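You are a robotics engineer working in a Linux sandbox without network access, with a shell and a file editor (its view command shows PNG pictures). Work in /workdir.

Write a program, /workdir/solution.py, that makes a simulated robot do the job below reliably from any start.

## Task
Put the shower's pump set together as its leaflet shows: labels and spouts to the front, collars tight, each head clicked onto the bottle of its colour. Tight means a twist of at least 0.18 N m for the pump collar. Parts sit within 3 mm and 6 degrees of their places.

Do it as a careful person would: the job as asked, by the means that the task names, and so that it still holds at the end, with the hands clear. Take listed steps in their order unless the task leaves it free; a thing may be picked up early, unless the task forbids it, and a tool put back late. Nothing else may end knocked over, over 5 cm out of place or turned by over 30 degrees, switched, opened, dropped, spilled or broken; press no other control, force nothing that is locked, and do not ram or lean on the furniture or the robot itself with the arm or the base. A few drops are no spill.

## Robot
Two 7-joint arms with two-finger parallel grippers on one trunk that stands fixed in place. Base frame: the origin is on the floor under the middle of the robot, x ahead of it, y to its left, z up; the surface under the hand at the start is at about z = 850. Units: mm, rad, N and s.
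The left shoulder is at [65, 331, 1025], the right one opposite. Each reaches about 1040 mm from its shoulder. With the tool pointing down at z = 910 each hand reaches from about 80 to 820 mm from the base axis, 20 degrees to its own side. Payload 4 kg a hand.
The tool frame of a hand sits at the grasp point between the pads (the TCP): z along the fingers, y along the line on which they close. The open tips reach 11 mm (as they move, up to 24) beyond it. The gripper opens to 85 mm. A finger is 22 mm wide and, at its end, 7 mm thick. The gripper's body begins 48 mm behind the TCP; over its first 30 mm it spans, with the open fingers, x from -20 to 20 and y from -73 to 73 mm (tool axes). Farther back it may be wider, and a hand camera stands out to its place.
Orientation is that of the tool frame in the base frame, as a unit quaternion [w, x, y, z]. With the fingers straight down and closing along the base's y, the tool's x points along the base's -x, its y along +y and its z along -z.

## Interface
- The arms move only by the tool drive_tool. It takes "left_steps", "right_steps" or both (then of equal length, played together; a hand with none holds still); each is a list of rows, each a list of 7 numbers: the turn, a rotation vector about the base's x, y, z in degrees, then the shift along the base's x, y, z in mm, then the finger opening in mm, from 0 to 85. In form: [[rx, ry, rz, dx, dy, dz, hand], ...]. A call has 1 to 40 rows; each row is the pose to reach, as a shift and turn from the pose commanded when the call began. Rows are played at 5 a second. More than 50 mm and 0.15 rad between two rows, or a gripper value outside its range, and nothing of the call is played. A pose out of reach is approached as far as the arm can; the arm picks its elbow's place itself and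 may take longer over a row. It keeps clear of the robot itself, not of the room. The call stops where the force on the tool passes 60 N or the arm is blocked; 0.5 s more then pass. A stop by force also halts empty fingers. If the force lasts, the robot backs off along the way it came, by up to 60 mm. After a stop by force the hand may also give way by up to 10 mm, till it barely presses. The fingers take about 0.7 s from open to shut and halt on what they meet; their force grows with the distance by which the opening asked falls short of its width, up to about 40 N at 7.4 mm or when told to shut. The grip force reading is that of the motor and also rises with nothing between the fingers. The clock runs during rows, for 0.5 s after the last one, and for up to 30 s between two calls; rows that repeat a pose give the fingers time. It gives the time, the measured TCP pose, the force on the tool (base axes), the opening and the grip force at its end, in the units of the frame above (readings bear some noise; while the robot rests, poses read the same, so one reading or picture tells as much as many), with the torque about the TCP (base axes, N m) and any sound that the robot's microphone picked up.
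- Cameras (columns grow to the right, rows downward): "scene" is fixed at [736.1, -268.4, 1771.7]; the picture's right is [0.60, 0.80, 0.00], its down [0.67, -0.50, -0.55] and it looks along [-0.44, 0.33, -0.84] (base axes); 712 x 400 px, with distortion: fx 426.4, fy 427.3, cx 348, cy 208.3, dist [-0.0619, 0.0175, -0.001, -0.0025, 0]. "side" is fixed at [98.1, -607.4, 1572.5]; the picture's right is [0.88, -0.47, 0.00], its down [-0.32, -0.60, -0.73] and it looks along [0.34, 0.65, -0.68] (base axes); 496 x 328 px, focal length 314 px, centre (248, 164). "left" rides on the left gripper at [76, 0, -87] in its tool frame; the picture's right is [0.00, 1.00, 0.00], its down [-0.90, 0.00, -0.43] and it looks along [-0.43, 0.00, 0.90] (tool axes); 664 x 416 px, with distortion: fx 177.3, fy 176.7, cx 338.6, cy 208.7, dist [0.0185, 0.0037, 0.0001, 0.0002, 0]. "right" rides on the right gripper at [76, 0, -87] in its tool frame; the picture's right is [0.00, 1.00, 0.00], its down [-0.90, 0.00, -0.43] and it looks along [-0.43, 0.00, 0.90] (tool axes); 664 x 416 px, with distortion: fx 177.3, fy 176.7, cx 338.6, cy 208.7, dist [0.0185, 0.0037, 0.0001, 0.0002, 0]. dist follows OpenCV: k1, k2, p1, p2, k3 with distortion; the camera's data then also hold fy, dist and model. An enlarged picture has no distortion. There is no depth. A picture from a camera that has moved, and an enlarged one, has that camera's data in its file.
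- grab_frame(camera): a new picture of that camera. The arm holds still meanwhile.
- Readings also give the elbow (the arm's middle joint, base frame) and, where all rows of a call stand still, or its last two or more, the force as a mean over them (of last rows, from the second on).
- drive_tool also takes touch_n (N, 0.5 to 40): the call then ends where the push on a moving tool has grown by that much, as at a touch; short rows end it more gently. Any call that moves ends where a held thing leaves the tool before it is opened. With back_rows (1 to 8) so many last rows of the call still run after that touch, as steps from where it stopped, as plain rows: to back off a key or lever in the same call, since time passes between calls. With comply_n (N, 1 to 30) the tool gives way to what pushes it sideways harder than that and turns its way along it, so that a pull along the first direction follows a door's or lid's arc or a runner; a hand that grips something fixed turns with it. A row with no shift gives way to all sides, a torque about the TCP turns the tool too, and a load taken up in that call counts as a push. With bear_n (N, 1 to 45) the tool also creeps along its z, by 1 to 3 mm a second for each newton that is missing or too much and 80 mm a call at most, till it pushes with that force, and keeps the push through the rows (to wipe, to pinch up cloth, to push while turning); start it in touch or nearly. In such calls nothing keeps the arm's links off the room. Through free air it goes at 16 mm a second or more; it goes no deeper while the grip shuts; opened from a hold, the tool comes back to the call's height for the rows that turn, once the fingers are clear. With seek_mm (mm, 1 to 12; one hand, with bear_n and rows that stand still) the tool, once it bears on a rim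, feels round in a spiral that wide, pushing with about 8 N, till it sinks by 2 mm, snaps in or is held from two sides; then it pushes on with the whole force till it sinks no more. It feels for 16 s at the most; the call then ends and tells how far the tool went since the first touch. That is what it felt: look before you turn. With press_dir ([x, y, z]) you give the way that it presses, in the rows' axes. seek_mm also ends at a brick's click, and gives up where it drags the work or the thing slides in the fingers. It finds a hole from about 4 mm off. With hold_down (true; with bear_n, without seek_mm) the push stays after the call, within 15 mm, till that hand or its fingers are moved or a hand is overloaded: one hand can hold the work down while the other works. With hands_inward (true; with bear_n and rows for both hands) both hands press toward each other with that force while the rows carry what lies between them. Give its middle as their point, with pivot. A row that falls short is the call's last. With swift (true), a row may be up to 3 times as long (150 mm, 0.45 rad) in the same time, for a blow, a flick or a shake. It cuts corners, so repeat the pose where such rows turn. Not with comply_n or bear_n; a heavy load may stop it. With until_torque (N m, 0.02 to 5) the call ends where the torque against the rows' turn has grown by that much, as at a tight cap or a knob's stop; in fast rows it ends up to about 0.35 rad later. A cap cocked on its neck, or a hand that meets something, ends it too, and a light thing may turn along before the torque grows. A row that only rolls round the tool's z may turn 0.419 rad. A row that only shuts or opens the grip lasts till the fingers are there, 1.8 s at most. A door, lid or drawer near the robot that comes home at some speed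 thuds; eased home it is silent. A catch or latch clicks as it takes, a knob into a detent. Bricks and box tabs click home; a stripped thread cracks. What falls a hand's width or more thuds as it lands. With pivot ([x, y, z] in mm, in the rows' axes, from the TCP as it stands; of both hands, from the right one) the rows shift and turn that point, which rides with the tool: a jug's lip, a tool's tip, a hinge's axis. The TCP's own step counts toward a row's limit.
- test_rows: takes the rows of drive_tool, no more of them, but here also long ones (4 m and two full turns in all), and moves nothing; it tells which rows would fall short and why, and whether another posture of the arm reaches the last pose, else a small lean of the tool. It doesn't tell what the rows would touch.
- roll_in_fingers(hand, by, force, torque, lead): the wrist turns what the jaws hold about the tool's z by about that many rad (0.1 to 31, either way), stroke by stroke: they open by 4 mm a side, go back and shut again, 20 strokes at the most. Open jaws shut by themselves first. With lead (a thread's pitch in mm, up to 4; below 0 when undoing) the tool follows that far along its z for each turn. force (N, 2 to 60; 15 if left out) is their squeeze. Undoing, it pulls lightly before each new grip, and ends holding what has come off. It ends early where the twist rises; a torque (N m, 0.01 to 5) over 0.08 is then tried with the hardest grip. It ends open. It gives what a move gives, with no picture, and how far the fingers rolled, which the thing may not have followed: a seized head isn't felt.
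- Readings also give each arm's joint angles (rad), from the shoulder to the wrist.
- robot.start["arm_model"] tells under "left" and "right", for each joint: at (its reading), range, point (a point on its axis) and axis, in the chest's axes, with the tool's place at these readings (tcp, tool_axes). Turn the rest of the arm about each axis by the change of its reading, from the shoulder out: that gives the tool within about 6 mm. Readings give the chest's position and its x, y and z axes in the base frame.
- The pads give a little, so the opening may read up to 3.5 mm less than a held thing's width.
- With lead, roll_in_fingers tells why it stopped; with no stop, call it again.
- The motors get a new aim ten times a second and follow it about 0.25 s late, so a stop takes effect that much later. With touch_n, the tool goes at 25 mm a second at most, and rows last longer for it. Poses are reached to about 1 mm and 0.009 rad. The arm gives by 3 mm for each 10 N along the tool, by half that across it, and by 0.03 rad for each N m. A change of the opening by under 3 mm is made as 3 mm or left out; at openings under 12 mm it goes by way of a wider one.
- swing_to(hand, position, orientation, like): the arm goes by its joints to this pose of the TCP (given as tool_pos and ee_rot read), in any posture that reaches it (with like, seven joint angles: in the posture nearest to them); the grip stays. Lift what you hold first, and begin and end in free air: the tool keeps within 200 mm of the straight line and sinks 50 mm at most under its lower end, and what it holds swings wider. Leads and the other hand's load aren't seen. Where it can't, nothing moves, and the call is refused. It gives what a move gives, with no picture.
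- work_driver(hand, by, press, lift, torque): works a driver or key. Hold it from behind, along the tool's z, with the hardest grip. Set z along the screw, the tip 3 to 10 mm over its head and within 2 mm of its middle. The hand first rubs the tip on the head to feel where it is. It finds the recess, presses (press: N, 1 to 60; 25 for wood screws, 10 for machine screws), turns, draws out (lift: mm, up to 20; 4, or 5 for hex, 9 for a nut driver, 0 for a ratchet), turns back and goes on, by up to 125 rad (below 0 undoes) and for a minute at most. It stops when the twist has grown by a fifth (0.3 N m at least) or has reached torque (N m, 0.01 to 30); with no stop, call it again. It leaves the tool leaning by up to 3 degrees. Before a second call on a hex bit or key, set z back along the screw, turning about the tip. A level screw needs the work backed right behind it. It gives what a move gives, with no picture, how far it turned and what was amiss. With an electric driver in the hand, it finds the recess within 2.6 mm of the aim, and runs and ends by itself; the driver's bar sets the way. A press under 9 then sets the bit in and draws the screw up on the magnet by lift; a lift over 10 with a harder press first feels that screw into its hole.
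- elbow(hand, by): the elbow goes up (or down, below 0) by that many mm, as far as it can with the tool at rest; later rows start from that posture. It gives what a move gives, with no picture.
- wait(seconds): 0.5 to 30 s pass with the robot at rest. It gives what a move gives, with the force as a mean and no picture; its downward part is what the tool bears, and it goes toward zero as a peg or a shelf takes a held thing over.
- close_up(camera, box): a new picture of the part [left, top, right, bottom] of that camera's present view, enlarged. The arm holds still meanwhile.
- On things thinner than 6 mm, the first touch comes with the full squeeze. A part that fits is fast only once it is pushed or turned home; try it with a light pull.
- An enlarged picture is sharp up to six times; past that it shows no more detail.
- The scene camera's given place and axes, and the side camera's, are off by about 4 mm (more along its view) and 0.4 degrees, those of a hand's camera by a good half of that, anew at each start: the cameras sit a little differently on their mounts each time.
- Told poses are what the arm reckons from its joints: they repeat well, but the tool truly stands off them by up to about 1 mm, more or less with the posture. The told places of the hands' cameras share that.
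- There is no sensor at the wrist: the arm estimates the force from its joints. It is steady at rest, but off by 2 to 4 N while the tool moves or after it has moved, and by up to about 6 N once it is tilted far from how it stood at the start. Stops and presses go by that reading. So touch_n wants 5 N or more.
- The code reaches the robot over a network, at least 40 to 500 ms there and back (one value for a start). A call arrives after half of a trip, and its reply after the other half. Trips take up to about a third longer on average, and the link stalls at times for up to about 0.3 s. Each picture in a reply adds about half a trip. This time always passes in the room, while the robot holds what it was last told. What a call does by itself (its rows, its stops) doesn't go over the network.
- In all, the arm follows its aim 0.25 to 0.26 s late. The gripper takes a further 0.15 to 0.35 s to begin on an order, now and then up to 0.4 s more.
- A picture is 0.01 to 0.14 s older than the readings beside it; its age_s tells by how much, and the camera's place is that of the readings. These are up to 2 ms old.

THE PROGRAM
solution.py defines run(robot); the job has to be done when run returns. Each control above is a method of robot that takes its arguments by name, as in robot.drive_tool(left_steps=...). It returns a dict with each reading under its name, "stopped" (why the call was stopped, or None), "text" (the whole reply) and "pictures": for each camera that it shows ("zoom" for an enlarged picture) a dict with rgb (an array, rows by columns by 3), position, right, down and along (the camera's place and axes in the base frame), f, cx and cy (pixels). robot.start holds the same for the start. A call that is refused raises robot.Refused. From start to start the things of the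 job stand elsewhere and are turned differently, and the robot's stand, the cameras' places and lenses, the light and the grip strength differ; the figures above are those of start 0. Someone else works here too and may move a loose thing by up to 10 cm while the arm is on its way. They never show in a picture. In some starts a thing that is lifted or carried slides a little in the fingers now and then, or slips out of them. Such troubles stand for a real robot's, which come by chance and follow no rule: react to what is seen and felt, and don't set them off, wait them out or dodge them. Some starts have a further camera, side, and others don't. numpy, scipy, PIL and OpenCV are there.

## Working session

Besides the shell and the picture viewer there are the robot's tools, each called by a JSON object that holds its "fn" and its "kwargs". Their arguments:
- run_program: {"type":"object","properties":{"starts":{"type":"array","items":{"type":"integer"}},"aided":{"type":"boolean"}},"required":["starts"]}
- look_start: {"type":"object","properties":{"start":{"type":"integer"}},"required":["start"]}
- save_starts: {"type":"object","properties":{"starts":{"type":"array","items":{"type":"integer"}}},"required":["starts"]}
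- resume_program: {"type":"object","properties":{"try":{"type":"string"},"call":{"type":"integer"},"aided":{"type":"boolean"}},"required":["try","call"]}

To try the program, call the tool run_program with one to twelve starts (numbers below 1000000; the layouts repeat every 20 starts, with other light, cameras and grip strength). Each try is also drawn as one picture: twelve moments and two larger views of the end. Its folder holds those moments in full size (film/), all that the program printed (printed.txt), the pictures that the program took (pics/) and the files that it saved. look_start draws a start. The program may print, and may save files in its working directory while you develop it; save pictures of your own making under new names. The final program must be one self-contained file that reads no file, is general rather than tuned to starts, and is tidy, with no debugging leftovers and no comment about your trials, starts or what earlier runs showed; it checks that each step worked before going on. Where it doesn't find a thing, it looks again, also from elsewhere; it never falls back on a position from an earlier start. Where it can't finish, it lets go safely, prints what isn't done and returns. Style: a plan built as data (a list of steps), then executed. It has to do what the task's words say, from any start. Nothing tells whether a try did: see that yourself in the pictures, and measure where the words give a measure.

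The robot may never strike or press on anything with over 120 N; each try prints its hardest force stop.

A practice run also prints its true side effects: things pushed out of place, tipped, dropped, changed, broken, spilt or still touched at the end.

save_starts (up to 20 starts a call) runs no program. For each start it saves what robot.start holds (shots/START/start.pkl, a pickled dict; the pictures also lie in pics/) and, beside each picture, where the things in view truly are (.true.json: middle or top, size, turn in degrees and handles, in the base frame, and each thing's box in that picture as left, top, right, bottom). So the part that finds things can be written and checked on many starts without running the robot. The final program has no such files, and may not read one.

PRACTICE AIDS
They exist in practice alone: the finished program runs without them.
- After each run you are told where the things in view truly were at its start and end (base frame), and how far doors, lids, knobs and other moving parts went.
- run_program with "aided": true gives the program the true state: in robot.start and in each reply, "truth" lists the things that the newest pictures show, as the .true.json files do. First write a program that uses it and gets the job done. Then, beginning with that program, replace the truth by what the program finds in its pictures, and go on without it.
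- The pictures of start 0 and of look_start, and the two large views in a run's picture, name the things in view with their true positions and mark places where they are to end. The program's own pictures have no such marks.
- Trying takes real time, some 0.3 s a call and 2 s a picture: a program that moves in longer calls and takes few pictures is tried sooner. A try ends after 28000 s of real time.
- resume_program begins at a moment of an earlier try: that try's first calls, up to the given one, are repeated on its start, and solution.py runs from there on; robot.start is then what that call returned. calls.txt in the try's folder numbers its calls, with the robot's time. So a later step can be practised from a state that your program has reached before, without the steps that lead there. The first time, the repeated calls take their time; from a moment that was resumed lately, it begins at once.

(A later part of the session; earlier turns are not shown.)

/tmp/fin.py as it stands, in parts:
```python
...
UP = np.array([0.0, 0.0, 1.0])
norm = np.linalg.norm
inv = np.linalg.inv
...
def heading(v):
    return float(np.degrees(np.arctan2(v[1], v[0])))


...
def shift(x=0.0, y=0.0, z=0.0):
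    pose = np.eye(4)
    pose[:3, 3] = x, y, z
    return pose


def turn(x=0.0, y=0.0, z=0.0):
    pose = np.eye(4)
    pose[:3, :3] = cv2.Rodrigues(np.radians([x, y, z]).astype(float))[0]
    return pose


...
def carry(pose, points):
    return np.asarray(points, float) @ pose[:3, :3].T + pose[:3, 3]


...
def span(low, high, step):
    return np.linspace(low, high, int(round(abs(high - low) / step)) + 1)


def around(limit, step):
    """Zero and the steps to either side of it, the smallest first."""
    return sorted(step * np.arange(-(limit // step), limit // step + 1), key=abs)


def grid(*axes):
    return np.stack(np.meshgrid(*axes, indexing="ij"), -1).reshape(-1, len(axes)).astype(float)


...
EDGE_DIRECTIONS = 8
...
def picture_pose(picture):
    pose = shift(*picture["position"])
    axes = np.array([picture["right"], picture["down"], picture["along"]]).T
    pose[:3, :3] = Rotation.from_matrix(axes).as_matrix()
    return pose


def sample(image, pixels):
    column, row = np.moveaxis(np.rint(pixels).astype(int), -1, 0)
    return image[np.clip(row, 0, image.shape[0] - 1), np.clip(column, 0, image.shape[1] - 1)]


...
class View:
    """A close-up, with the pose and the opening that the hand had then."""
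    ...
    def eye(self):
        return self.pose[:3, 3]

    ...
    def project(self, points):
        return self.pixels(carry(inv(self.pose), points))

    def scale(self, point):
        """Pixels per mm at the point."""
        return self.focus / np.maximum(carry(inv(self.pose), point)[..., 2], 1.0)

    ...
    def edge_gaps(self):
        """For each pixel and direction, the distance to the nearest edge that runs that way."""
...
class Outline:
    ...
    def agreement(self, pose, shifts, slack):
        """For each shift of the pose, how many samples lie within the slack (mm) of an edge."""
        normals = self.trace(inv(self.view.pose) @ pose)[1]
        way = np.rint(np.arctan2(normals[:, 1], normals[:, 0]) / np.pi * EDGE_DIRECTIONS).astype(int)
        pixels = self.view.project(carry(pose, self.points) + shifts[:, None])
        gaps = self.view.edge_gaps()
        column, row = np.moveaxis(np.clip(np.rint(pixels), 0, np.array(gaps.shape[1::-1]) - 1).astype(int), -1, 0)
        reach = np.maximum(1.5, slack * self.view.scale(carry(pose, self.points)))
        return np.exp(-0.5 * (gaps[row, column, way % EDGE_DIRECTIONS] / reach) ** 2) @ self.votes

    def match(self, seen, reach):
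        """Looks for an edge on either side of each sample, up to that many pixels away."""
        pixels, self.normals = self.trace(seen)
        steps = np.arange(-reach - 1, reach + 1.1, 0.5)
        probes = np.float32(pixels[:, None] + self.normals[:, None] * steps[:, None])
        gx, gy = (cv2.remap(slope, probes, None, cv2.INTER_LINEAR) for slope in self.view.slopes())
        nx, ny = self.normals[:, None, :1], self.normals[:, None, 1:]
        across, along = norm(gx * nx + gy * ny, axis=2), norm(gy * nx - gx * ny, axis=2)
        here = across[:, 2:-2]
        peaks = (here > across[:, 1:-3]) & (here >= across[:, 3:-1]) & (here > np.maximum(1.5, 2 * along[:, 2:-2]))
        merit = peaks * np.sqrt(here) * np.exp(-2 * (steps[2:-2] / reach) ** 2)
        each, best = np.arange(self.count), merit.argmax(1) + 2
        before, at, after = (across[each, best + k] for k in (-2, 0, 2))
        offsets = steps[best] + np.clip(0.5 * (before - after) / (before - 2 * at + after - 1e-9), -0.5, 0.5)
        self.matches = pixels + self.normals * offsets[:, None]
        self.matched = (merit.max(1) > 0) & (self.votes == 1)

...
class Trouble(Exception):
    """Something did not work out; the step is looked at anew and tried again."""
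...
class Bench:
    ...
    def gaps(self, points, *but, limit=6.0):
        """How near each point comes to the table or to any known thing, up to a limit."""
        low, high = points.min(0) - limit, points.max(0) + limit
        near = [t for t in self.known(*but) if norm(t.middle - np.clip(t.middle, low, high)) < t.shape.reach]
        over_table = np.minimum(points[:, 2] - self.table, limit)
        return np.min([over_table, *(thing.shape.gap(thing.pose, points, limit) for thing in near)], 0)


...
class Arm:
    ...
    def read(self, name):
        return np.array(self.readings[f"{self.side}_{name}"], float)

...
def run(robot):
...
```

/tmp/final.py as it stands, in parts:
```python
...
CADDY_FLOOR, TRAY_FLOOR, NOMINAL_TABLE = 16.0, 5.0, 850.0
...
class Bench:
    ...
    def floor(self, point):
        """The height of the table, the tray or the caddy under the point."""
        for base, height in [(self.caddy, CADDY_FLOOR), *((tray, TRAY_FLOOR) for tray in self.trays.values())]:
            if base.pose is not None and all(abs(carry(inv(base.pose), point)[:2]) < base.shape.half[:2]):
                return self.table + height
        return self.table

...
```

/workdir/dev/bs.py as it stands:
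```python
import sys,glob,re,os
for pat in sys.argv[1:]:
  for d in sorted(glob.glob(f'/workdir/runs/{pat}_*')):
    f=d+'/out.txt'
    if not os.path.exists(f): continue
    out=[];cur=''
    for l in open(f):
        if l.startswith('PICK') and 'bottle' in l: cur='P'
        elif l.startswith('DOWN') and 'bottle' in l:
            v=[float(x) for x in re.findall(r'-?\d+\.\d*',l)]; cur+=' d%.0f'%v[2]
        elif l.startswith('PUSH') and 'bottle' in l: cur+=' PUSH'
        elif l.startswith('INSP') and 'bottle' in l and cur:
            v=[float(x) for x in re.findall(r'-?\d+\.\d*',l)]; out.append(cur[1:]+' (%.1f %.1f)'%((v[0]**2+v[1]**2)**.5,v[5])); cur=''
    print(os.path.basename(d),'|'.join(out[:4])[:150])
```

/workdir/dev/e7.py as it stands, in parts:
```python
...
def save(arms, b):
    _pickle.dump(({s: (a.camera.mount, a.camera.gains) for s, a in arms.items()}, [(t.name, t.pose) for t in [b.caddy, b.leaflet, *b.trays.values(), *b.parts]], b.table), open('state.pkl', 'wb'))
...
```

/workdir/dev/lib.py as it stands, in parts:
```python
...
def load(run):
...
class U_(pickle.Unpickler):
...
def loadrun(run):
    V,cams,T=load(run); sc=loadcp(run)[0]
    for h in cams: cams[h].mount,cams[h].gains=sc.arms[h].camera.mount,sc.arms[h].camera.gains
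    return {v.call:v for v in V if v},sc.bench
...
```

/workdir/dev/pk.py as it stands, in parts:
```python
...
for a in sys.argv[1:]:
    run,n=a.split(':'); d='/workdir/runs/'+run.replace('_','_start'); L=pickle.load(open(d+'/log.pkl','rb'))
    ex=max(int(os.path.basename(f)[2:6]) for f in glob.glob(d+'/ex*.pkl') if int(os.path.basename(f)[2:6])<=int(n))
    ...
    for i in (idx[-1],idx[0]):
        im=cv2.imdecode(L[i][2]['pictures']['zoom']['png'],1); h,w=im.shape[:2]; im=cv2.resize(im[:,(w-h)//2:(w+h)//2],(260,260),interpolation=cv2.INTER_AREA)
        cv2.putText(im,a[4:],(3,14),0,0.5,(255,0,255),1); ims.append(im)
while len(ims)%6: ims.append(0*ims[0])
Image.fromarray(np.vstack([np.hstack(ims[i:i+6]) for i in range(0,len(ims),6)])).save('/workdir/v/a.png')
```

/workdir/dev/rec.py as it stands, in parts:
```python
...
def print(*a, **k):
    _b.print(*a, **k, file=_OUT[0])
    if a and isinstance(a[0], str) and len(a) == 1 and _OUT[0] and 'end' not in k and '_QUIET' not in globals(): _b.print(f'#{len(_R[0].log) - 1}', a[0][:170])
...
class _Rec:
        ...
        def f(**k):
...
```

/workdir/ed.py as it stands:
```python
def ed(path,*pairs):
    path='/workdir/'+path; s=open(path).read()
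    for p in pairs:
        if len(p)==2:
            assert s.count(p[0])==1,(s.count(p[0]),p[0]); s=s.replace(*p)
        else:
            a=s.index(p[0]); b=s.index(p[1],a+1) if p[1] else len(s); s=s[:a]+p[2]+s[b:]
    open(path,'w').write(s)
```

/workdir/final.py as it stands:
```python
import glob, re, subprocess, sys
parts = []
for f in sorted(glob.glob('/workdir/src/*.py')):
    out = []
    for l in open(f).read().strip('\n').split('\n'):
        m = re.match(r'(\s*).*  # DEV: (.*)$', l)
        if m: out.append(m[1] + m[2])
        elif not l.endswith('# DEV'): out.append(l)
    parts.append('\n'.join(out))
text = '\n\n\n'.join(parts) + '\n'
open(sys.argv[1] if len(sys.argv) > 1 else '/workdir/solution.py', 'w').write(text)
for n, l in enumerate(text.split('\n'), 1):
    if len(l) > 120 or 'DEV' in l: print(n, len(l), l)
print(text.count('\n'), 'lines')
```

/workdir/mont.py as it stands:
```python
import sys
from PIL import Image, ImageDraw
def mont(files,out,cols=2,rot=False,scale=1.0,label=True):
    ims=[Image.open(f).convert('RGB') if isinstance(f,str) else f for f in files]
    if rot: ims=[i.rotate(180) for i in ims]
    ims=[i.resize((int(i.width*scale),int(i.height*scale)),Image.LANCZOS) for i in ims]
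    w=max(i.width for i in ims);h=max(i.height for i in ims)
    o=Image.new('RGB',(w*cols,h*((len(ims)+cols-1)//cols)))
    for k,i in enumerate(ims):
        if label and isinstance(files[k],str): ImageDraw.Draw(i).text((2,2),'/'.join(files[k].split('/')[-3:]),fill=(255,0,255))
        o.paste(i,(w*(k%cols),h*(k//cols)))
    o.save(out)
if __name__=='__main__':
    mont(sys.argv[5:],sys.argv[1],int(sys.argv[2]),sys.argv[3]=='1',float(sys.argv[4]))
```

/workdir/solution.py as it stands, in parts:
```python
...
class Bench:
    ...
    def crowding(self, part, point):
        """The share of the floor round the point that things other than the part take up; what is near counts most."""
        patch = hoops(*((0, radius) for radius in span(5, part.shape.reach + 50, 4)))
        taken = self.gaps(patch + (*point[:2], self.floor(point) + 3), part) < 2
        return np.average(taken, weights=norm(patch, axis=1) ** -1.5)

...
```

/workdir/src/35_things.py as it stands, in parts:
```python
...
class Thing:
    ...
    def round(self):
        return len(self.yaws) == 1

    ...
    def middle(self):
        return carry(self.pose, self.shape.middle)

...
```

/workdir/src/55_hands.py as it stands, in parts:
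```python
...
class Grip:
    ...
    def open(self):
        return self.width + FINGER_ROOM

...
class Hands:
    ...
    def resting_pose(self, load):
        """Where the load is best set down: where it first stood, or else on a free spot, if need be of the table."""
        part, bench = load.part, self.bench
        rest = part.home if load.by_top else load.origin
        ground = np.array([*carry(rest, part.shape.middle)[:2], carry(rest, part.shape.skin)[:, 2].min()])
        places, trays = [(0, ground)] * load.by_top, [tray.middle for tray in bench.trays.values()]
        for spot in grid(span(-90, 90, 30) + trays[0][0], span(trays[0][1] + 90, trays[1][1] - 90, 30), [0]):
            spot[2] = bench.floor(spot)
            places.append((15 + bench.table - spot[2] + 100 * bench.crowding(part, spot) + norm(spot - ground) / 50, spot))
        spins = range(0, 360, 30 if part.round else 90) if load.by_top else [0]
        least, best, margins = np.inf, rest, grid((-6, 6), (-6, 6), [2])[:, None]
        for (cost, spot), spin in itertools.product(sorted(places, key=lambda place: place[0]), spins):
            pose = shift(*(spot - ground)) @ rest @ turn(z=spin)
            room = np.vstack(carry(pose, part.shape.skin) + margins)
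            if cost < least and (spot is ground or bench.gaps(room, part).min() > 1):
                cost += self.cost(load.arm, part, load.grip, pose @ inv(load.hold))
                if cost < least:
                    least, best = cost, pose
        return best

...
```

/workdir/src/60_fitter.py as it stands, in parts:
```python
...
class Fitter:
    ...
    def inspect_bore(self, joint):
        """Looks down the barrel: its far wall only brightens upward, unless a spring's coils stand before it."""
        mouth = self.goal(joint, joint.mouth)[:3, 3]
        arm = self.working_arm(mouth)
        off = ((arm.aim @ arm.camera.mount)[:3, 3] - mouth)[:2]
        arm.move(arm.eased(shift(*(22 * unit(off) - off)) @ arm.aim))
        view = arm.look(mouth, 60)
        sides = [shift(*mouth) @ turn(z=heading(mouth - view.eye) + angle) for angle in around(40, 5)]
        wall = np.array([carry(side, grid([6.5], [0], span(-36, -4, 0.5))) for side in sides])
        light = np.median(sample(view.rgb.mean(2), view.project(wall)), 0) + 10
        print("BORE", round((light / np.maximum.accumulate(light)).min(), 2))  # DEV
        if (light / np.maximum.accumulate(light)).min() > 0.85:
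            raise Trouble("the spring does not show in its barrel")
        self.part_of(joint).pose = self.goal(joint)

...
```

```bash
cd /workdir; for s in 81 89; do ls runs/042_start$s | tr '\n' ' '; echo; tail -5 runs/042_start$s/printed.txt | cut -c1-300; tail -3 runs/042_start$s/calls.txt | cut -c1-200; tail -5 runs/042_start$s/out.txt | cut -c1-200; done; free -m; grep -E "BORE|spring" runs/042_start91/out.txt | cut -c1-150 | head -24
```

```text
calls.txt cp0059.pkl d0038_leaflet.jpg d0062_pick_orange_bottle.jpg d0069_meas_orange_bottle.jpg d0072_meas_orange_bottle.jpg film film.png me0069.pkl me0072.pkl out.txt pics printed.txt solution.py 
77 147.1 s drive_tool
78 147.2 s close_up
79 147.4 s close_up
DOWN orange bottle [ 0.56 -0.03 -0.07]
   # 76 drive l  t 145.1 [392.5, 148.2, 993.1] F [0.3, -1.4, 0.1] Tz 0.18 op 34.0 0.1 j7 -0.826 
   # 77 drive l  t 147.1 [392.5, 148.7, 1037.9] F [0.7, 0.2, -2.3] Tz 0.06 op 34.0 0.0 j7 -0.822 
   # 78 pic left [real 244 cpu 34]
   # 79 pic right [real 245 cpu 34]
calls.txt cp0054.pkl d0034_leaflet.jpg d0057_pick_orange_bottle.jpg d0064_meas_orange_bottle.jpg d0067_meas_orange_bottle.jpg film film.png me0064.pkl me0067.pkl out.txt pics printed.txt solution.py 
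72 162.0 s drive_tool
73 162.5 s close_up
74 163.0 s close_up
DOWN orange bottle [0.44 0.02 0.11]
   # 71 drive l  t 159.8 [342.4, -72.0, 993.3] F [-1.9, 1.8, -0.1] Tz 0.02 op 34.1 0.0 j7 -0.89 
   # 72 drive l  t 162.0 [342.1, -71.9, 1038.1] F [-1.8, 1.1, -1.5] Tz 0.0 op 34.1 0.0 j7 -0.908 
   # 73 pic left [real 386 cpu 41]
   # 74 pic right [real 387 cpu 41]
               total        used        free      shared  buff/cache   available
Mem:            3987         417        3189          13         636        3569
Swap:              0           0           0
STEP insert the spring of the orange bottle [real 808 cpu 74]
PICK spring [ 397.05 -331.64  854.83] lean [ 0.01 -0.05] yaw -0.0 moved [ 0.63  0.21 -0.01] 0.79
MEAS spring hold [-0.18  0.   -0.09] [-0. -0. -0.] base [ 0.73 -0.81  0.26] off [0.16 0.28 0.3 ] [0.7  0.58 0.86 0.73]
MEAS spring hold [ 0.01  0.01 -0.03] [-0. -0.  0.] base [ 0.03  0.54 -0.08] off [0.06 0.11 0.02] [0.73 0.4  0.84 0.7 ]
DOWN spring [-0.35  0.16 -0.59]
BORE 0.53
STEP insert the spring of the green bottle [real 861 cpu 76]
PICK spring [ 315.35 -326.37  854.83] lean [-0.    0.05] yaw 2.0 moved [ 0.76  0.47 -0.  ] 0.77
MEAS spring hold [-0.04 -0.    0.12] [-0.   -0.02 -0.  ] base [ 0.38 -0.42  0.39] off [-0.13  0.27  0.21] [0.68 0.45 0.89 0.75]
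MEAS spring hold [-0.05 -0.01  0.04] [-0.    0.02  0.  ] base [0.13 0.17 0.1 ] off [-0.01  0.15 -0.08] [0.7  0.33 0.89 0.71]
DOWN spring [-0.57 -0.8   0.04]
BORE 0.81
STEP insert the spring of the blue bottle [real 905 cpu 78]
PICK spring [523.04 -73.17 849.83] lean [ 0. -0.] yaw 3.0 moved [ 0.04  0.12 -0.  ] 0.73
MEAS spring hold [-0.19  0.01 -0.02] [-0.   -0.04  0.  ] base [0.7  0.11 0.25] off [-0.02  0.25 -0.1 ] [0.73 0.5  0.89 0.8 ]
MEAS spring hold [-0.11 -0.01  0.01] [-0.    0.05 -0.  ] base [ 0.26 -0.27  0.15] off [-0.08  0.45 -0.48] [0.73 0.53 0.87 0.75]
DOWN spring [-0.2  -0.06 -0.18]
BORE 0.48
```

```bash
cd /workdir; cat > /tmp/a.py <<'E'
import pickle,glob,re,cv2,numpy as np
from PIL import Image
items=[]
for d in sorted(glob.glob('/workdir/runs/03[3-9]_*')+glob.glob('/workdir/runs/042_*')):
    try: txt=open(d+'/out.txt').read()
    except: continue
    for m in re.finditer(r'# (\d+) pic[^\n]*\nBORE ([\d.]+)',txt): items.append((float(m[2]),d,int(m[1])))
items.sort(reverse=True); ims=[]
sel=items[:7]+[i for i in items if i[1].endswith('start91')][1:]+[items[30]]
for v,d,n in sel:
    L=pickle.load(open(d+'/log.pkl','rb')); im=cv2.imdecode(L[n][2]['pictures']['zoom']['png'],1); h,w=im.shape[:2]
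    im=cv2.resize(im[h//2-100:h//2+100,w//2-100:w//2+100],(260,260),interpolation=cv2.INTER_CUBIC); cv2.putText(im,f'{d[-11:]}:{n} {v}',(3,14),0,0.5,(255,0,255),1); ims.append(im)
Image.fromarray(np.vstack([np.hstack(ims[i:i+5]) for i in range(0,10,5)])).save('/workdir/v/a.png')
E
rm -f v/*.png; python /tmp/a.py
```

```text
(no output)
```

View /workdir/v/a.png

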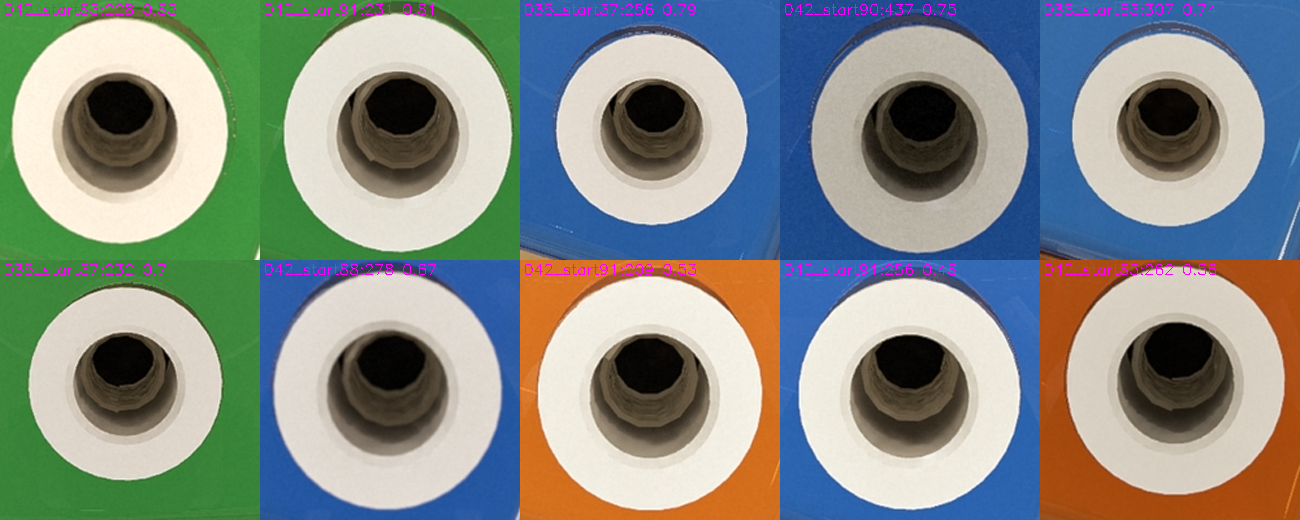

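```bash
cd /workdir; grep -l -i bore dev/*.py; grep -H "BORE" runs/0[12]*/out.txt | awk '{print $1,$2,$3,$4}' | sed 's#runs/##; s#/out.txt:BORE##' | tr '\n' ';' | cut -c1-900; echo; grep -n "def loadrun" -A12 dev/lib.py | cut -c1-240
```

```text
dev/chk.py
dev/sab.py
024_start2 34 [0.3 0.3];024_start2 34 [-0.3 0.6];024_start2 33 [-0.3 0.6];025_start4 33 [0. 0.];025_start4 34 [ 0.3;025_start4 33 [0.3 0.;027_start29 0.68  ;027_start29 0.63  ;027_start29 0.54  ;027_start36 0.53  ;027_start36 0.46  ;027_start36 0.48  ;027_start39 0.53  ;027_start39 0.53  ;027_start39 0.48  ;029_start1 0.54  ;029_start1 0.5  ;029_start1 0.42  ;

75:def loadrun(run):
76-    V,cams,T=load(run); sc=loadcp(run)[0]
77-    for h in cams: cams[h].mount,cams[h].gains=sc.arms[h].camera.mount,sc.arms[h].camera.gains
78-    return {v.call:v for v in V if v},sc.bench
79-def fmt(p): return f"{p[:3,3]} lean {turn_vector(turn_onto(UP,p[:3,2]))[:2]} yaw {heading(p[:,0]):.1f}"
```

```bash
cd /workdir; grep -n -i bore dev/sab.py | cut -c1-220; grep -B3 BORE runs/025_start4/out.txt runs/024_start2/out.txt | grep -E "pic" | cut -c1-70; cat > dev/b1.py <<'E'
from lib import *
import re
out=[]
for d in sorted(glob.glob('/workdir/runs/03[589]_*')+glob.glob('/workdir/runs/042_*')):
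    if not os.path.exists(d+'/log.pkl'): continue
    txt=open(d+'/out.txt').read(); L=None
    for m in re.finditer(r'# (\d+) pic[^\n]*\nBORE ([\d.]+)',txt):
        n=int(m[1]); L=L or pickle.load(open(d+'/log.pkl','rb')); f=[f for f in sorted(glob.glob(d+'/cp*.pkl')) if int(f[-8:-4])>=n]
        if not f: continue
        sc=U_(open(f[0],'rb')).load()[0]; h=L[n][1]['camera']; R={}
        for e in L[n-1:n+1]: R.update(e[2])
        p=dict(L[n][2]['pictures']['zoom']); p['rgb']=cv2.imdecode(p['png'],1); cam=sc.arms[h].camera; t=picture_pose(p)@inv(cam.told); t[:3,3]=R[h+'_tool_pos']; v=View(p,cam,t,20)
        b=min((b for b in sc.bench.parts if b.kind=='barrel'),key=lambda b:norm(b.middle[:2]-v.eye[:2])); mouth=carry(b.pose,UP*110.1); mouth[2]=sc.bench.table+134
        v.hand=None; out.append((d[-11:],n,float(m[2]),v,mouth))
pickle.dump(out,open('/tmp/bores.pkl','wb')); print(len(out))
E
cd dev; time python b1.py
```

```text
20:_bore = Fitter.inspect_bore
21:def _sab_bore(self, joint):
22:    _bore(self, joint)
23:    if _DROPS.pop('bore', 0):
26:            with contextlib.suppress(Trouble): _bore(self, k)
28:Fitter.inspect_bore = _sab_bore
runs/025_start4/out.txt-   # 297 pic left [real 749 cpu 164]
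runs/025_start4/out.txt-   # 299 pic left [real 750 cpu 164]
runs/025_start4/out.txt-   # 325 pic right [real 790 cpu 166]
runs/024_start2/out.txt-   # 267 pic right [real 590 cpu 79]
runs/024_start2/out.txt-   # 287 pic right [real 622 cpu 81]
runs/024_start2/out.txt-   # 308 pic right [real 662 cpu 83]
101
real	0m5.481s
user	0m1.910s
sys	0m1.988s
```

```bash
cd /workdir/dev; cat > b2.py <<'E'
from lib import *
D=pickle.load(open('/tmp/bores.pkl','rb'))
d='/workdir/runs/025_start4'; V,_=loadrun(d); v=V[299]; sc=U_(open([f for f in sorted(glob.glob(d+'/cp*.pkl')) if int(f[-8:-4])>=299][0],'rb')).load()[0]
b=min((b for b in sc.bench.parts if b.kind=='barrel'),key=lambda b:norm(b.middle[:2]-v.eye[:2])); mouth=carry(b.pose,UP*110.1); mouth[2]=sc.bench.table+134
E=[('empty',299,1,v,mouth+(dx,dy,0)) for dx,dy in ((0,0),(1,0),(-1,0),(0,1),(0,-1))]
def test(view,mouth):
    sides=[shift(*mouth)@turn(z=heading(mouth-view.eye)+a) for a in span(-70,70,2)[:70]]
    wall=np.array([carry(s,grid([6.5],[0],span(-36,-4,.5))) for s in sides])
    light=sample(view.rgb.mean(2),view.project(wall)).reshape(7,10,-1).mean(1)+10
    return np.sort((light/np.maximum.accumulate(light,1)).min(1)), np.median(light[:,:20])/np.median(light[:,-8:])
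R=sorted(((test(v,m),n,c,o) for n,c,o,v,m in D+E),key=lambda r:-r[0][0][1])
for r in R[:13]: print(r[1:],r[0][0],round(r[0][1],2))
h,w=v.rgb.shape[:2]; Image.fromarray(v.rgb[h//2-100:h//2+100,w//2-100:w//2+100]).resize((300,300)).save('/workdir/v/a.png')
E
rm -f ../v/*.png; python b2.py
```

```text
('empty', 299, 1) [0.98 0.98 0.98 0.98 0.98 0.98 0.99] 0.29
('empty', 299, 1) [0.97 0.97 0.98 0.98 0.99 1.   1.  ] 0.29
('empty', 299, 1) [0.96 0.96 0.96 0.97 0.98 0.99 0.99] 0.45
('empty', 299, 1) [0.94 0.94 0.94 0.94 0.97 0.98 0.98] 0.48
('empty', 299, 1) [0.91 0.92 0.97 0.97 0.97 0.97 0.99] 0.53
('038_start63', 307, 0.74) [0.66 0.69 0.69 0.7  0.71 0.73 0.74] 0.53
('042_start83', 228, 0.85) [0.6  0.65 0.69 0.73 0.75 0.76 0.86] 0.81
('035_start37', 256, 0.79) [0.6  0.61 0.69 0.7  0.77 0.77 0.95] 0.54
('042_start91', 231, 0.81) [0.52 0.6  0.61 0.61 0.66 0.72 0.94] 0.62
('035_start48', 397, 0.61) [0.54 0.6  0.6  0.61 0.61 0.62 0.63] 0.65
('042_start88', 278, 0.67) [0.56 0.59 0.64 0.66 0.71 0.72 0.75] 0.76
('039_start47', 493, 0.61) [0.58 0.59 0.62 0.63 0.66 0.67 0.75] 0.69
('039_start61', 418, 0.63) [0.57 0.58 0.6  0.61 0.62 0.62 0.72] 0.68
```

View /workdir/v/a.png

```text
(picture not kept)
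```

```bash
cd /workdir; python - <<'E'
from ed import ed
ed('src/60_fitter.py',
('''        sides = [shift(*mouth) @ turn(z=heading(mouth - view.eye) + angle) for angle in around(40, 5)]''','''            raise Trouble("the spring does not show in its barrel")''',
'''        sides = [shift(*mouth) @ turn(z=heading(mouth - view.eye) + angle) for angle in range(-69, 70, 2)]
        wall = np.array([carry(side, grid([6.5], [0], span(-36, -4, 0.5))) for side in sides])
        sectors = np.mean(np.split(sample(view.rgb.mean(2), view.project(wall)) + 10, 7), 1)
        dips = (sectors / np.maximum.accumulate(sectors, 1)).min(1)
        print("BORE", round(np.sort(dips)[1], 2))  # DEV
        if np.sum(dips < 0.82) < 2:
'''))
ed('src/30_vision.py',
('''        pixels = self.view.project(carry(pose, self.points) + shifts[:, None])''','''    def match(self''',
'''        points, gaps, sums = carry(pose, self.points), self.view.edge_gaps(), []
        reach, corner = np.maximum(1.5, slack * self.view.scale(points)), np.array(gaps.shape[1::-1]) - 1
        for batch in np.array_split(shifts, 1 + len(shifts) * self.count // 50000):
            column, row = np.rint(self.view.project(points + batch[:, None])).clip(0, corner).astype(int).T
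            sums.append(np.exp(-0.5 * (gaps[row.T, column.T, way % EDGE_DIRECTIONS] / reach) ** 2) @ self.votes)
        return np.concatenate(sums)

'''))
E
cat > dev/replay.py <<'E'
import sys,pickle,cv2,resource,time,importlib.util
sp=importlib.util.spec_from_file_location('fin',sys.argv[1]); S=importlib.util.module_from_spec(sp); sys.modules['fin']=S; sp.loader.exec_module(S)
L=pickle.load(open(f'/workdir/runs/{sys.argv[2]}/log.pkl','rb'))
class R:
    Refused=type('Refused',(Exception,),{}); n=0; peak=0
    def fill(s,r): return dict(r,pictures={a:dict(b,rgb=cv2.imdecode(b['png'],1)) for a,b in r.get('pictures',{}).items() if 'png' in b})
    def __getattr__(s,name):
        def f(**k):
            s.n+=1; m=resource.getrusage(0).ru_maxrss//1024
            if m>s.peak+25: s.peak=m; print('mem',s.n,m,end='; ')
            if L[s.n][0]!=name: print('DIVERGED',s.n,name,L[s.n][0]); sys.exit()
            if 'refused' in L[s.n][2]: raise s.Refused()
            return s.fill(L[s.n][2])
        return f
r=R(); r.start=r.fill(L[0][2]); S.run(r); print('end',r.n,len(L)-1,'cpu',time.process_time())
E
python final.py /tmp/fin.py; (timeout 500 python dev/replay.py /tmp/fin.py 042_start90 | cut -c1-250 > /tmp/r90 &  timeout 500 python dev/replay.py /tmp/fin.py 042_start80 | cut -c1-250; wait; cat /tmp/r90); python dev/chk.py 042 2>&1 | cut -c1-200 | head -40
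```

```text
1741 123             places.append((15 + bench.table - spot[2] + 100 * bench.crowding(part, spot) + norm(spot - ground) / 50, spot))
2167 lines
mem 1 178; mem 10 261; mem 23 407; Could not yet insert the spring of the orange bottle: the spring is no longer where it was.
end 616 616 cpu 126.083515286
mem 1 204; mem 11 287; mem 22 436; Could not yet insert the orange bottle: the left arm was stopped: stopped in row 5 (left hand): the held thing left the tool; the commanded pose is now the measured one.
Could not yet insert the green bottle: the left arm was stopped: stopped in row 6 (left hand): the held thing left the tool; the commanded pose is now the measured one.
Could not yet insert the spring of the blue bottle: the right arm was stopped: stopped in row 9 (right hand): the held thing left the tool; the commanded pose is now the measured one.
Could not yet insert the spring of the blue bottle: the spring cannot be passed to the other hand.
DIVERGED 416 drive_tool close_up
DIVERGED 417 drive_tool close_up
042_start80 snaps 3 tight 3 {'orange': (0.34, -0.4), 'green': (-0.23, 0.2), 'blue': (0.39, -0.4)}
  204 PICK spring [ 405.09 -330.46 854.84] lean [0.09 0.01] yaw -1.0 moved [ 0.96 -2.06 -0. ] 0.16
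  205 Could not yet insert the spring of the orange bottle: the spring is no longer where it was.
  216 SEEN spring [ 391.05 -265.45 865.18] 1.0
  227 EXAM spring [ 391.22 -265.89 854.33] lean [0. 0.] yaw 2.2 1.12
  227 FOUND spring [ 391.22 -265.89 854.33] lean [0. 0.] yaw 2.2
  485 PUSH orange head [0.58 0.4 0.31]
  521 PUSH green head [0.86 0.71 0.08]
  554 PUSH blue head [ 0.83 0.61 -0.23]
  581 MEAS brush hold [ 1.63 -0.13 -1.3 ] [-0.25 -0.65 -0. ] base [-0.87 0.59 -0.22] off [ 0. -0.3 -0.13] [0.68 0.7 0.85 0.81]
042_start81 snaps 0 tight 0 {}

042_start82 snaps 3 tight 3 {'orange': (0.38, -0.1), 'green': (0.34, -0.5), 'blue': (0.44, -0.0)}

042_start83 snaps 3 tight 3 {'orange': (0.31, -2.1), 'green': (-0.02, -0.8), 'blue': (-0.09, -0.3)}
  228 BORE 0.85
  441 INSP orange head [-0.39 -0.27 0.32] lean [ 0.01 -0.04] yaw -2.1 0.87
  448 INSP orange head [-0.17 0.15 0.31] lean [-0.12 -0.12] yaw -2.1 0.87
042_start84 snaps 3 tight 3 {'orange': (0.67, -0.3), 'green': (0.36, -0.6), 'blue': (0.49, -0.3)}
  35 fixture tray [401.69 238.8 849.52] lean [0. 0.] yaw 0.0 0.51 8
  285 INSP piston [0. 0.12 1.4 ] lean [-0.03 0.05] yaw -0.0 0.87
  446 PUSH orange head [1.09 0.87 0.82]
  479 PUSH green head [0.64 0.28 0.12]
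  495 PICK blue head [ 490.86 -246.61 854.64] lean [0.09 0.07] yaw 15.8 moved [-3.23 3.1 -0. ] 0.12
  496 Could not yet insert the blue head of the blue bottle: the blue head is no longer where it was.
  507 SEEN blue head [ 449.76 -302.85 863.48] 1.18
  519 EXAM blue head [ 451.23 -288.85 854.54] lean [-0.02 -0.14] yaw -5.2 1.29
  519 FOUND blue head [ 451.23 -288.85 854.54] lean [-0.02 -0.14] yaw -5.2
042_start85 snaps 3 tight 3 {'orange': (0.21, -0.2), 'green': (0.34, -0.5), 'blue': (-0.03, 0.0)}
  110 MEAS blue bottle hold [ 0.36 -0.2 1.97] [ 0.01 -0.24 0. ] base [ 0.32 -0.63 -0.37] off [ 1.01 -0.06 -0.74] [0.83 0.88 0.86 0.77]
  146 PUSH barrel [ 0.53 -0.43 -2.91]
  213 Could not yet insert the spring of the orange bottle: the fingers did not get hold of the spring.
  225 SEEN spring [ 423.95 -260.62 865.16] 1.0
  237 EXAM spring [ 424.06 -260.7 854.31] lean [-0. -0.] yaw -3.0 1.07
  237 FOUND spring [ 424.06 -260.7 854.31] lean [-0. -0.] yaw -3.0
  516 MEAS green head hold [ 0.72 0.01 -4.06] [-0.02 4.16 1.66] base [-0.06 0.24 -0.38] off [-1.36 0.72 0.29] [0.85 0.64 0.88 0.79]
  529 PUSH green head [0.32 0.72 0.11]
  560 PUSH blue head [0.73 0.54 0.12]
042_start86 snaps 3 tight 3 {'orange': (-0.16, 0.2), 'green': (0.02, 0.0), 'blue': (0.1, -0.3)}
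  36 fixture tray [401.16 239.16 850.21] lean [0. 0.] yaw -0.2 0.52 8
```

```bash
cd /workdir; python dev/bs.py 042; python dev/chk.py 042 2>&1 | grep -E "^042" | cut -c1-120 | tail -6; ls runs/042_start90/film; python -c "
from PIL import Image; print(Image.open('runs/042_start90/film.png').size)"
```

```text
042_start80  d24 d23 d0 (0.4 1.2)| d0 (0.2 0.8)| d-0 (0.5 -0.3)
042_start81 
042_start82  d-0 (0.3 0.2)| d0 (0.2 -0.2)| d-0 (0.6 -0.1)
042_start83  d-0 (0.1 0.4)| d-0 (0.5 -0.3)| d0 (0.3 0.4)
042_start84  d0 (0.4 -0.0)| d-0 (0.6 -0.6)| d-0 (0.3 0.1)
042_start85  d-0 (0.4 -0.0)| d0 (0.4 -0.5)| d0 (0.6 -0.3)
042_start86  d-0 (0.1 0.0)| d-0 (0.7 0.4)| d0 (0.8 -0.0)
042_start87  d0 (0.2 -0.1)| d23 d-0 (0.7 0.0)| d-0 (0.7 0.3)
042_start88  d-0 (0.6 -0.5)| d23 d23 d0 (0.7 0.3)| d23 d23 d23 d0 (0.7 0.3)
042_start89 
042_start90  d-0 (0.1 0.1)| d-0 (0.5 -0.2)| d-0 (0.5 0.6)
042_start91  d-0 (0.7 0.1)| d0 (0.5 0.1)| d0 (0.2 0.3)
042_start86 snaps 3 tight 3 {'orange': (-0.16, 0.2), 'green': (0.02, 0.0), 'blue': (0.1, -0.3)}
042_start87 snaps 3 tight 3 {'orange': (-0.07, -0.6), 'green': (-0.1, -0.9), 'blue': (-0.24, -0.4)}
042_start88 snaps 3 tight 3 {'orange': (0.08, -0.3), 'green': (-0.12, 0.4), 'blue': (-0.05, -0.1)}
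042_start89 snaps 0 tight 0 {}
042_start90 snaps 3 tight 3 {'orange': (0.27, 0.9), 'green': (0.24, -0.0), 'blue': (0.4, -0.0)}
042_start91 snaps 3 tight 3 {'orange': (0.68, 0.3), 'green': (0.25, 0.1), 'blue': (0.45, -0.3)}
00_0s.png
01_46s.png
02_96s.png
03_193s.png
04_294s.png
05_461s.png
06_574s.png
07_792s.png
08_1101s.png
09_1427s.png
10_1672s.png
11_1892s.png
(1280, 1000)
```

View /workdir/runs/042_start90/film.png

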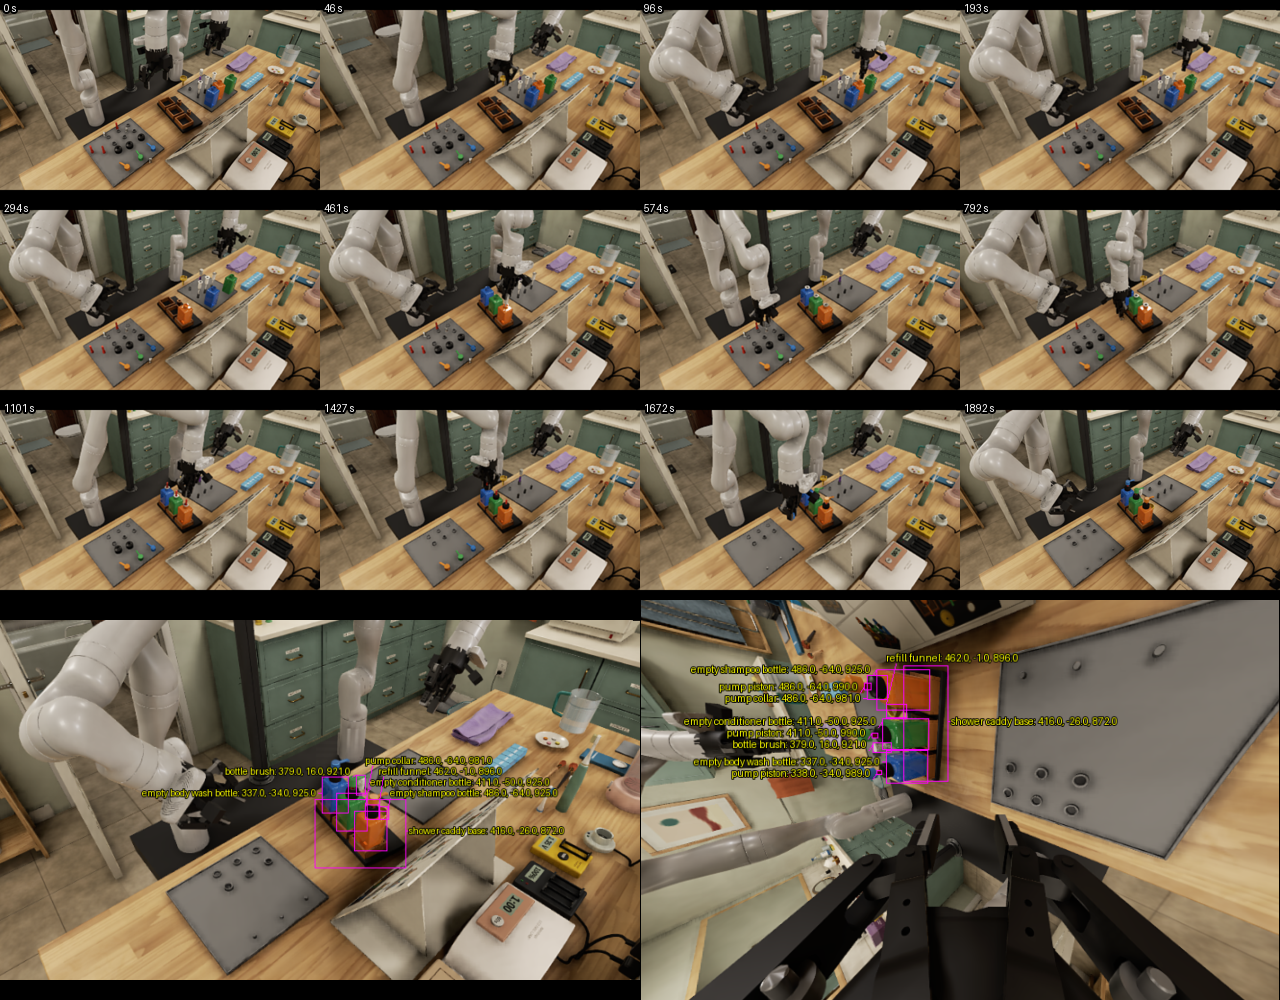

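```bash
cd /workdir; python - <<'E'
from ed import ed
ed('src/55_hands.py',('''            places.append((15 + bench.table - spot[2] + 100 * bench.crowding(part, spot) + norm(spot - ground) / 50, spot))
''','''            off_tray = not np.isclose(spot[2], bench.table + TRAY_FLOOR)
            places.append((10 + 5 * off_tray + 100 * bench.crowding(part, spot) + norm(spot - ground) / 50, spot))
'''),('''            spot[2] = bench.floor(spot)
''','''            spot[2] = min(bench.floor(spot), bench.table + TRAY_FLOOR)
'''))
E
cat final.py; python final.py; grep -nE "DEV|dbg|checkpoint|open\(|pickle|truth" solution.py; python -m pyflakes solution.py 2>&1 | head; python /tmp/unused.py 2>&1 | head; tail -32 solution.py; grep -n "print(" solution.py; cp -r src old/src_j
```

```text
import glob, re, subprocess, sys
parts = []
for f in sorted(glob.glob('/workdir/src/*.py')):
    out = []
    for l in open(f).read().strip('\n').split('\n'):
        m = re.match(r'(\s*).*  # DEV: (.*)$', l)
        if m: out.append(m[1] + m[2])
        elif not l.endswith('# DEV'): out.append(l)
    parts.append('\n'.join(out))
text = '\n\n\n'.join(parts) + '\n'
open(sys.argv[1] if len(sys.argv) > 1 else '/workdir/solution.py', 'w').write(text)
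for n, l in enumerate(text.split('\n'), 1):
    if len(l) > 120 or 'DEV' in l: print(n, len(l), l)
print(text.count('\n'), 'lines')
2168 lines
1428:    def open(self):
python3.13: No module named pyflakes
local tint_peaks {'score'}
def run
def settle
def tighten
def straighten
def click
undefined set()
        (collars, ("insert", "tighten")),
        (heads, ("insert", "straighten", "click")),
        ([brush, funnel], ("insert", "settle")),
    ]
    return [Step(action, joint) for joints, actions in stages for joint in joints for action in actions]


def carry_out(fitter, step):
    try:
        getattr(fitter, step.action)(step.joint)
    except Trouble:
        fitter.hands.withdraw()
        raise


def run(robot):
    readings = dict(robot.start)
    scout = Scout({side: Arm(robot, side, readings) for side in ("left", "right")}, Bench())
    fitter, plan = Fitter(scout), make_plan()
    try:
        scout.survey()
        while plan:
            retry(plan[0], [functools.partial(carry_out, fitter, plan[0])] * 12)
            plan.pop(0)
    except Trouble as trouble:
        print(f"{trouble}. Not done: {'; '.join(map(str, plan))}.")
    try:
        fitter.hands.put_back()
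        for arm in scout.arms.values():
            scout.take_turn(arm)
    except Trouble as trouble:
        print(f"The hands could not be taken clear: {trouble}")
222:    def footprint(self, pose):
922:            marks = plain("own", *shape.footprint(rest), 0.4)
1233:            print(f"Could not yet {what}: {trouble}.")
2162:        print(f"{trouble}. Not done: {'; '.join(map(str, plan))}.")
2168:        print(f"The hands could not be taken clear: {trouble}")
```

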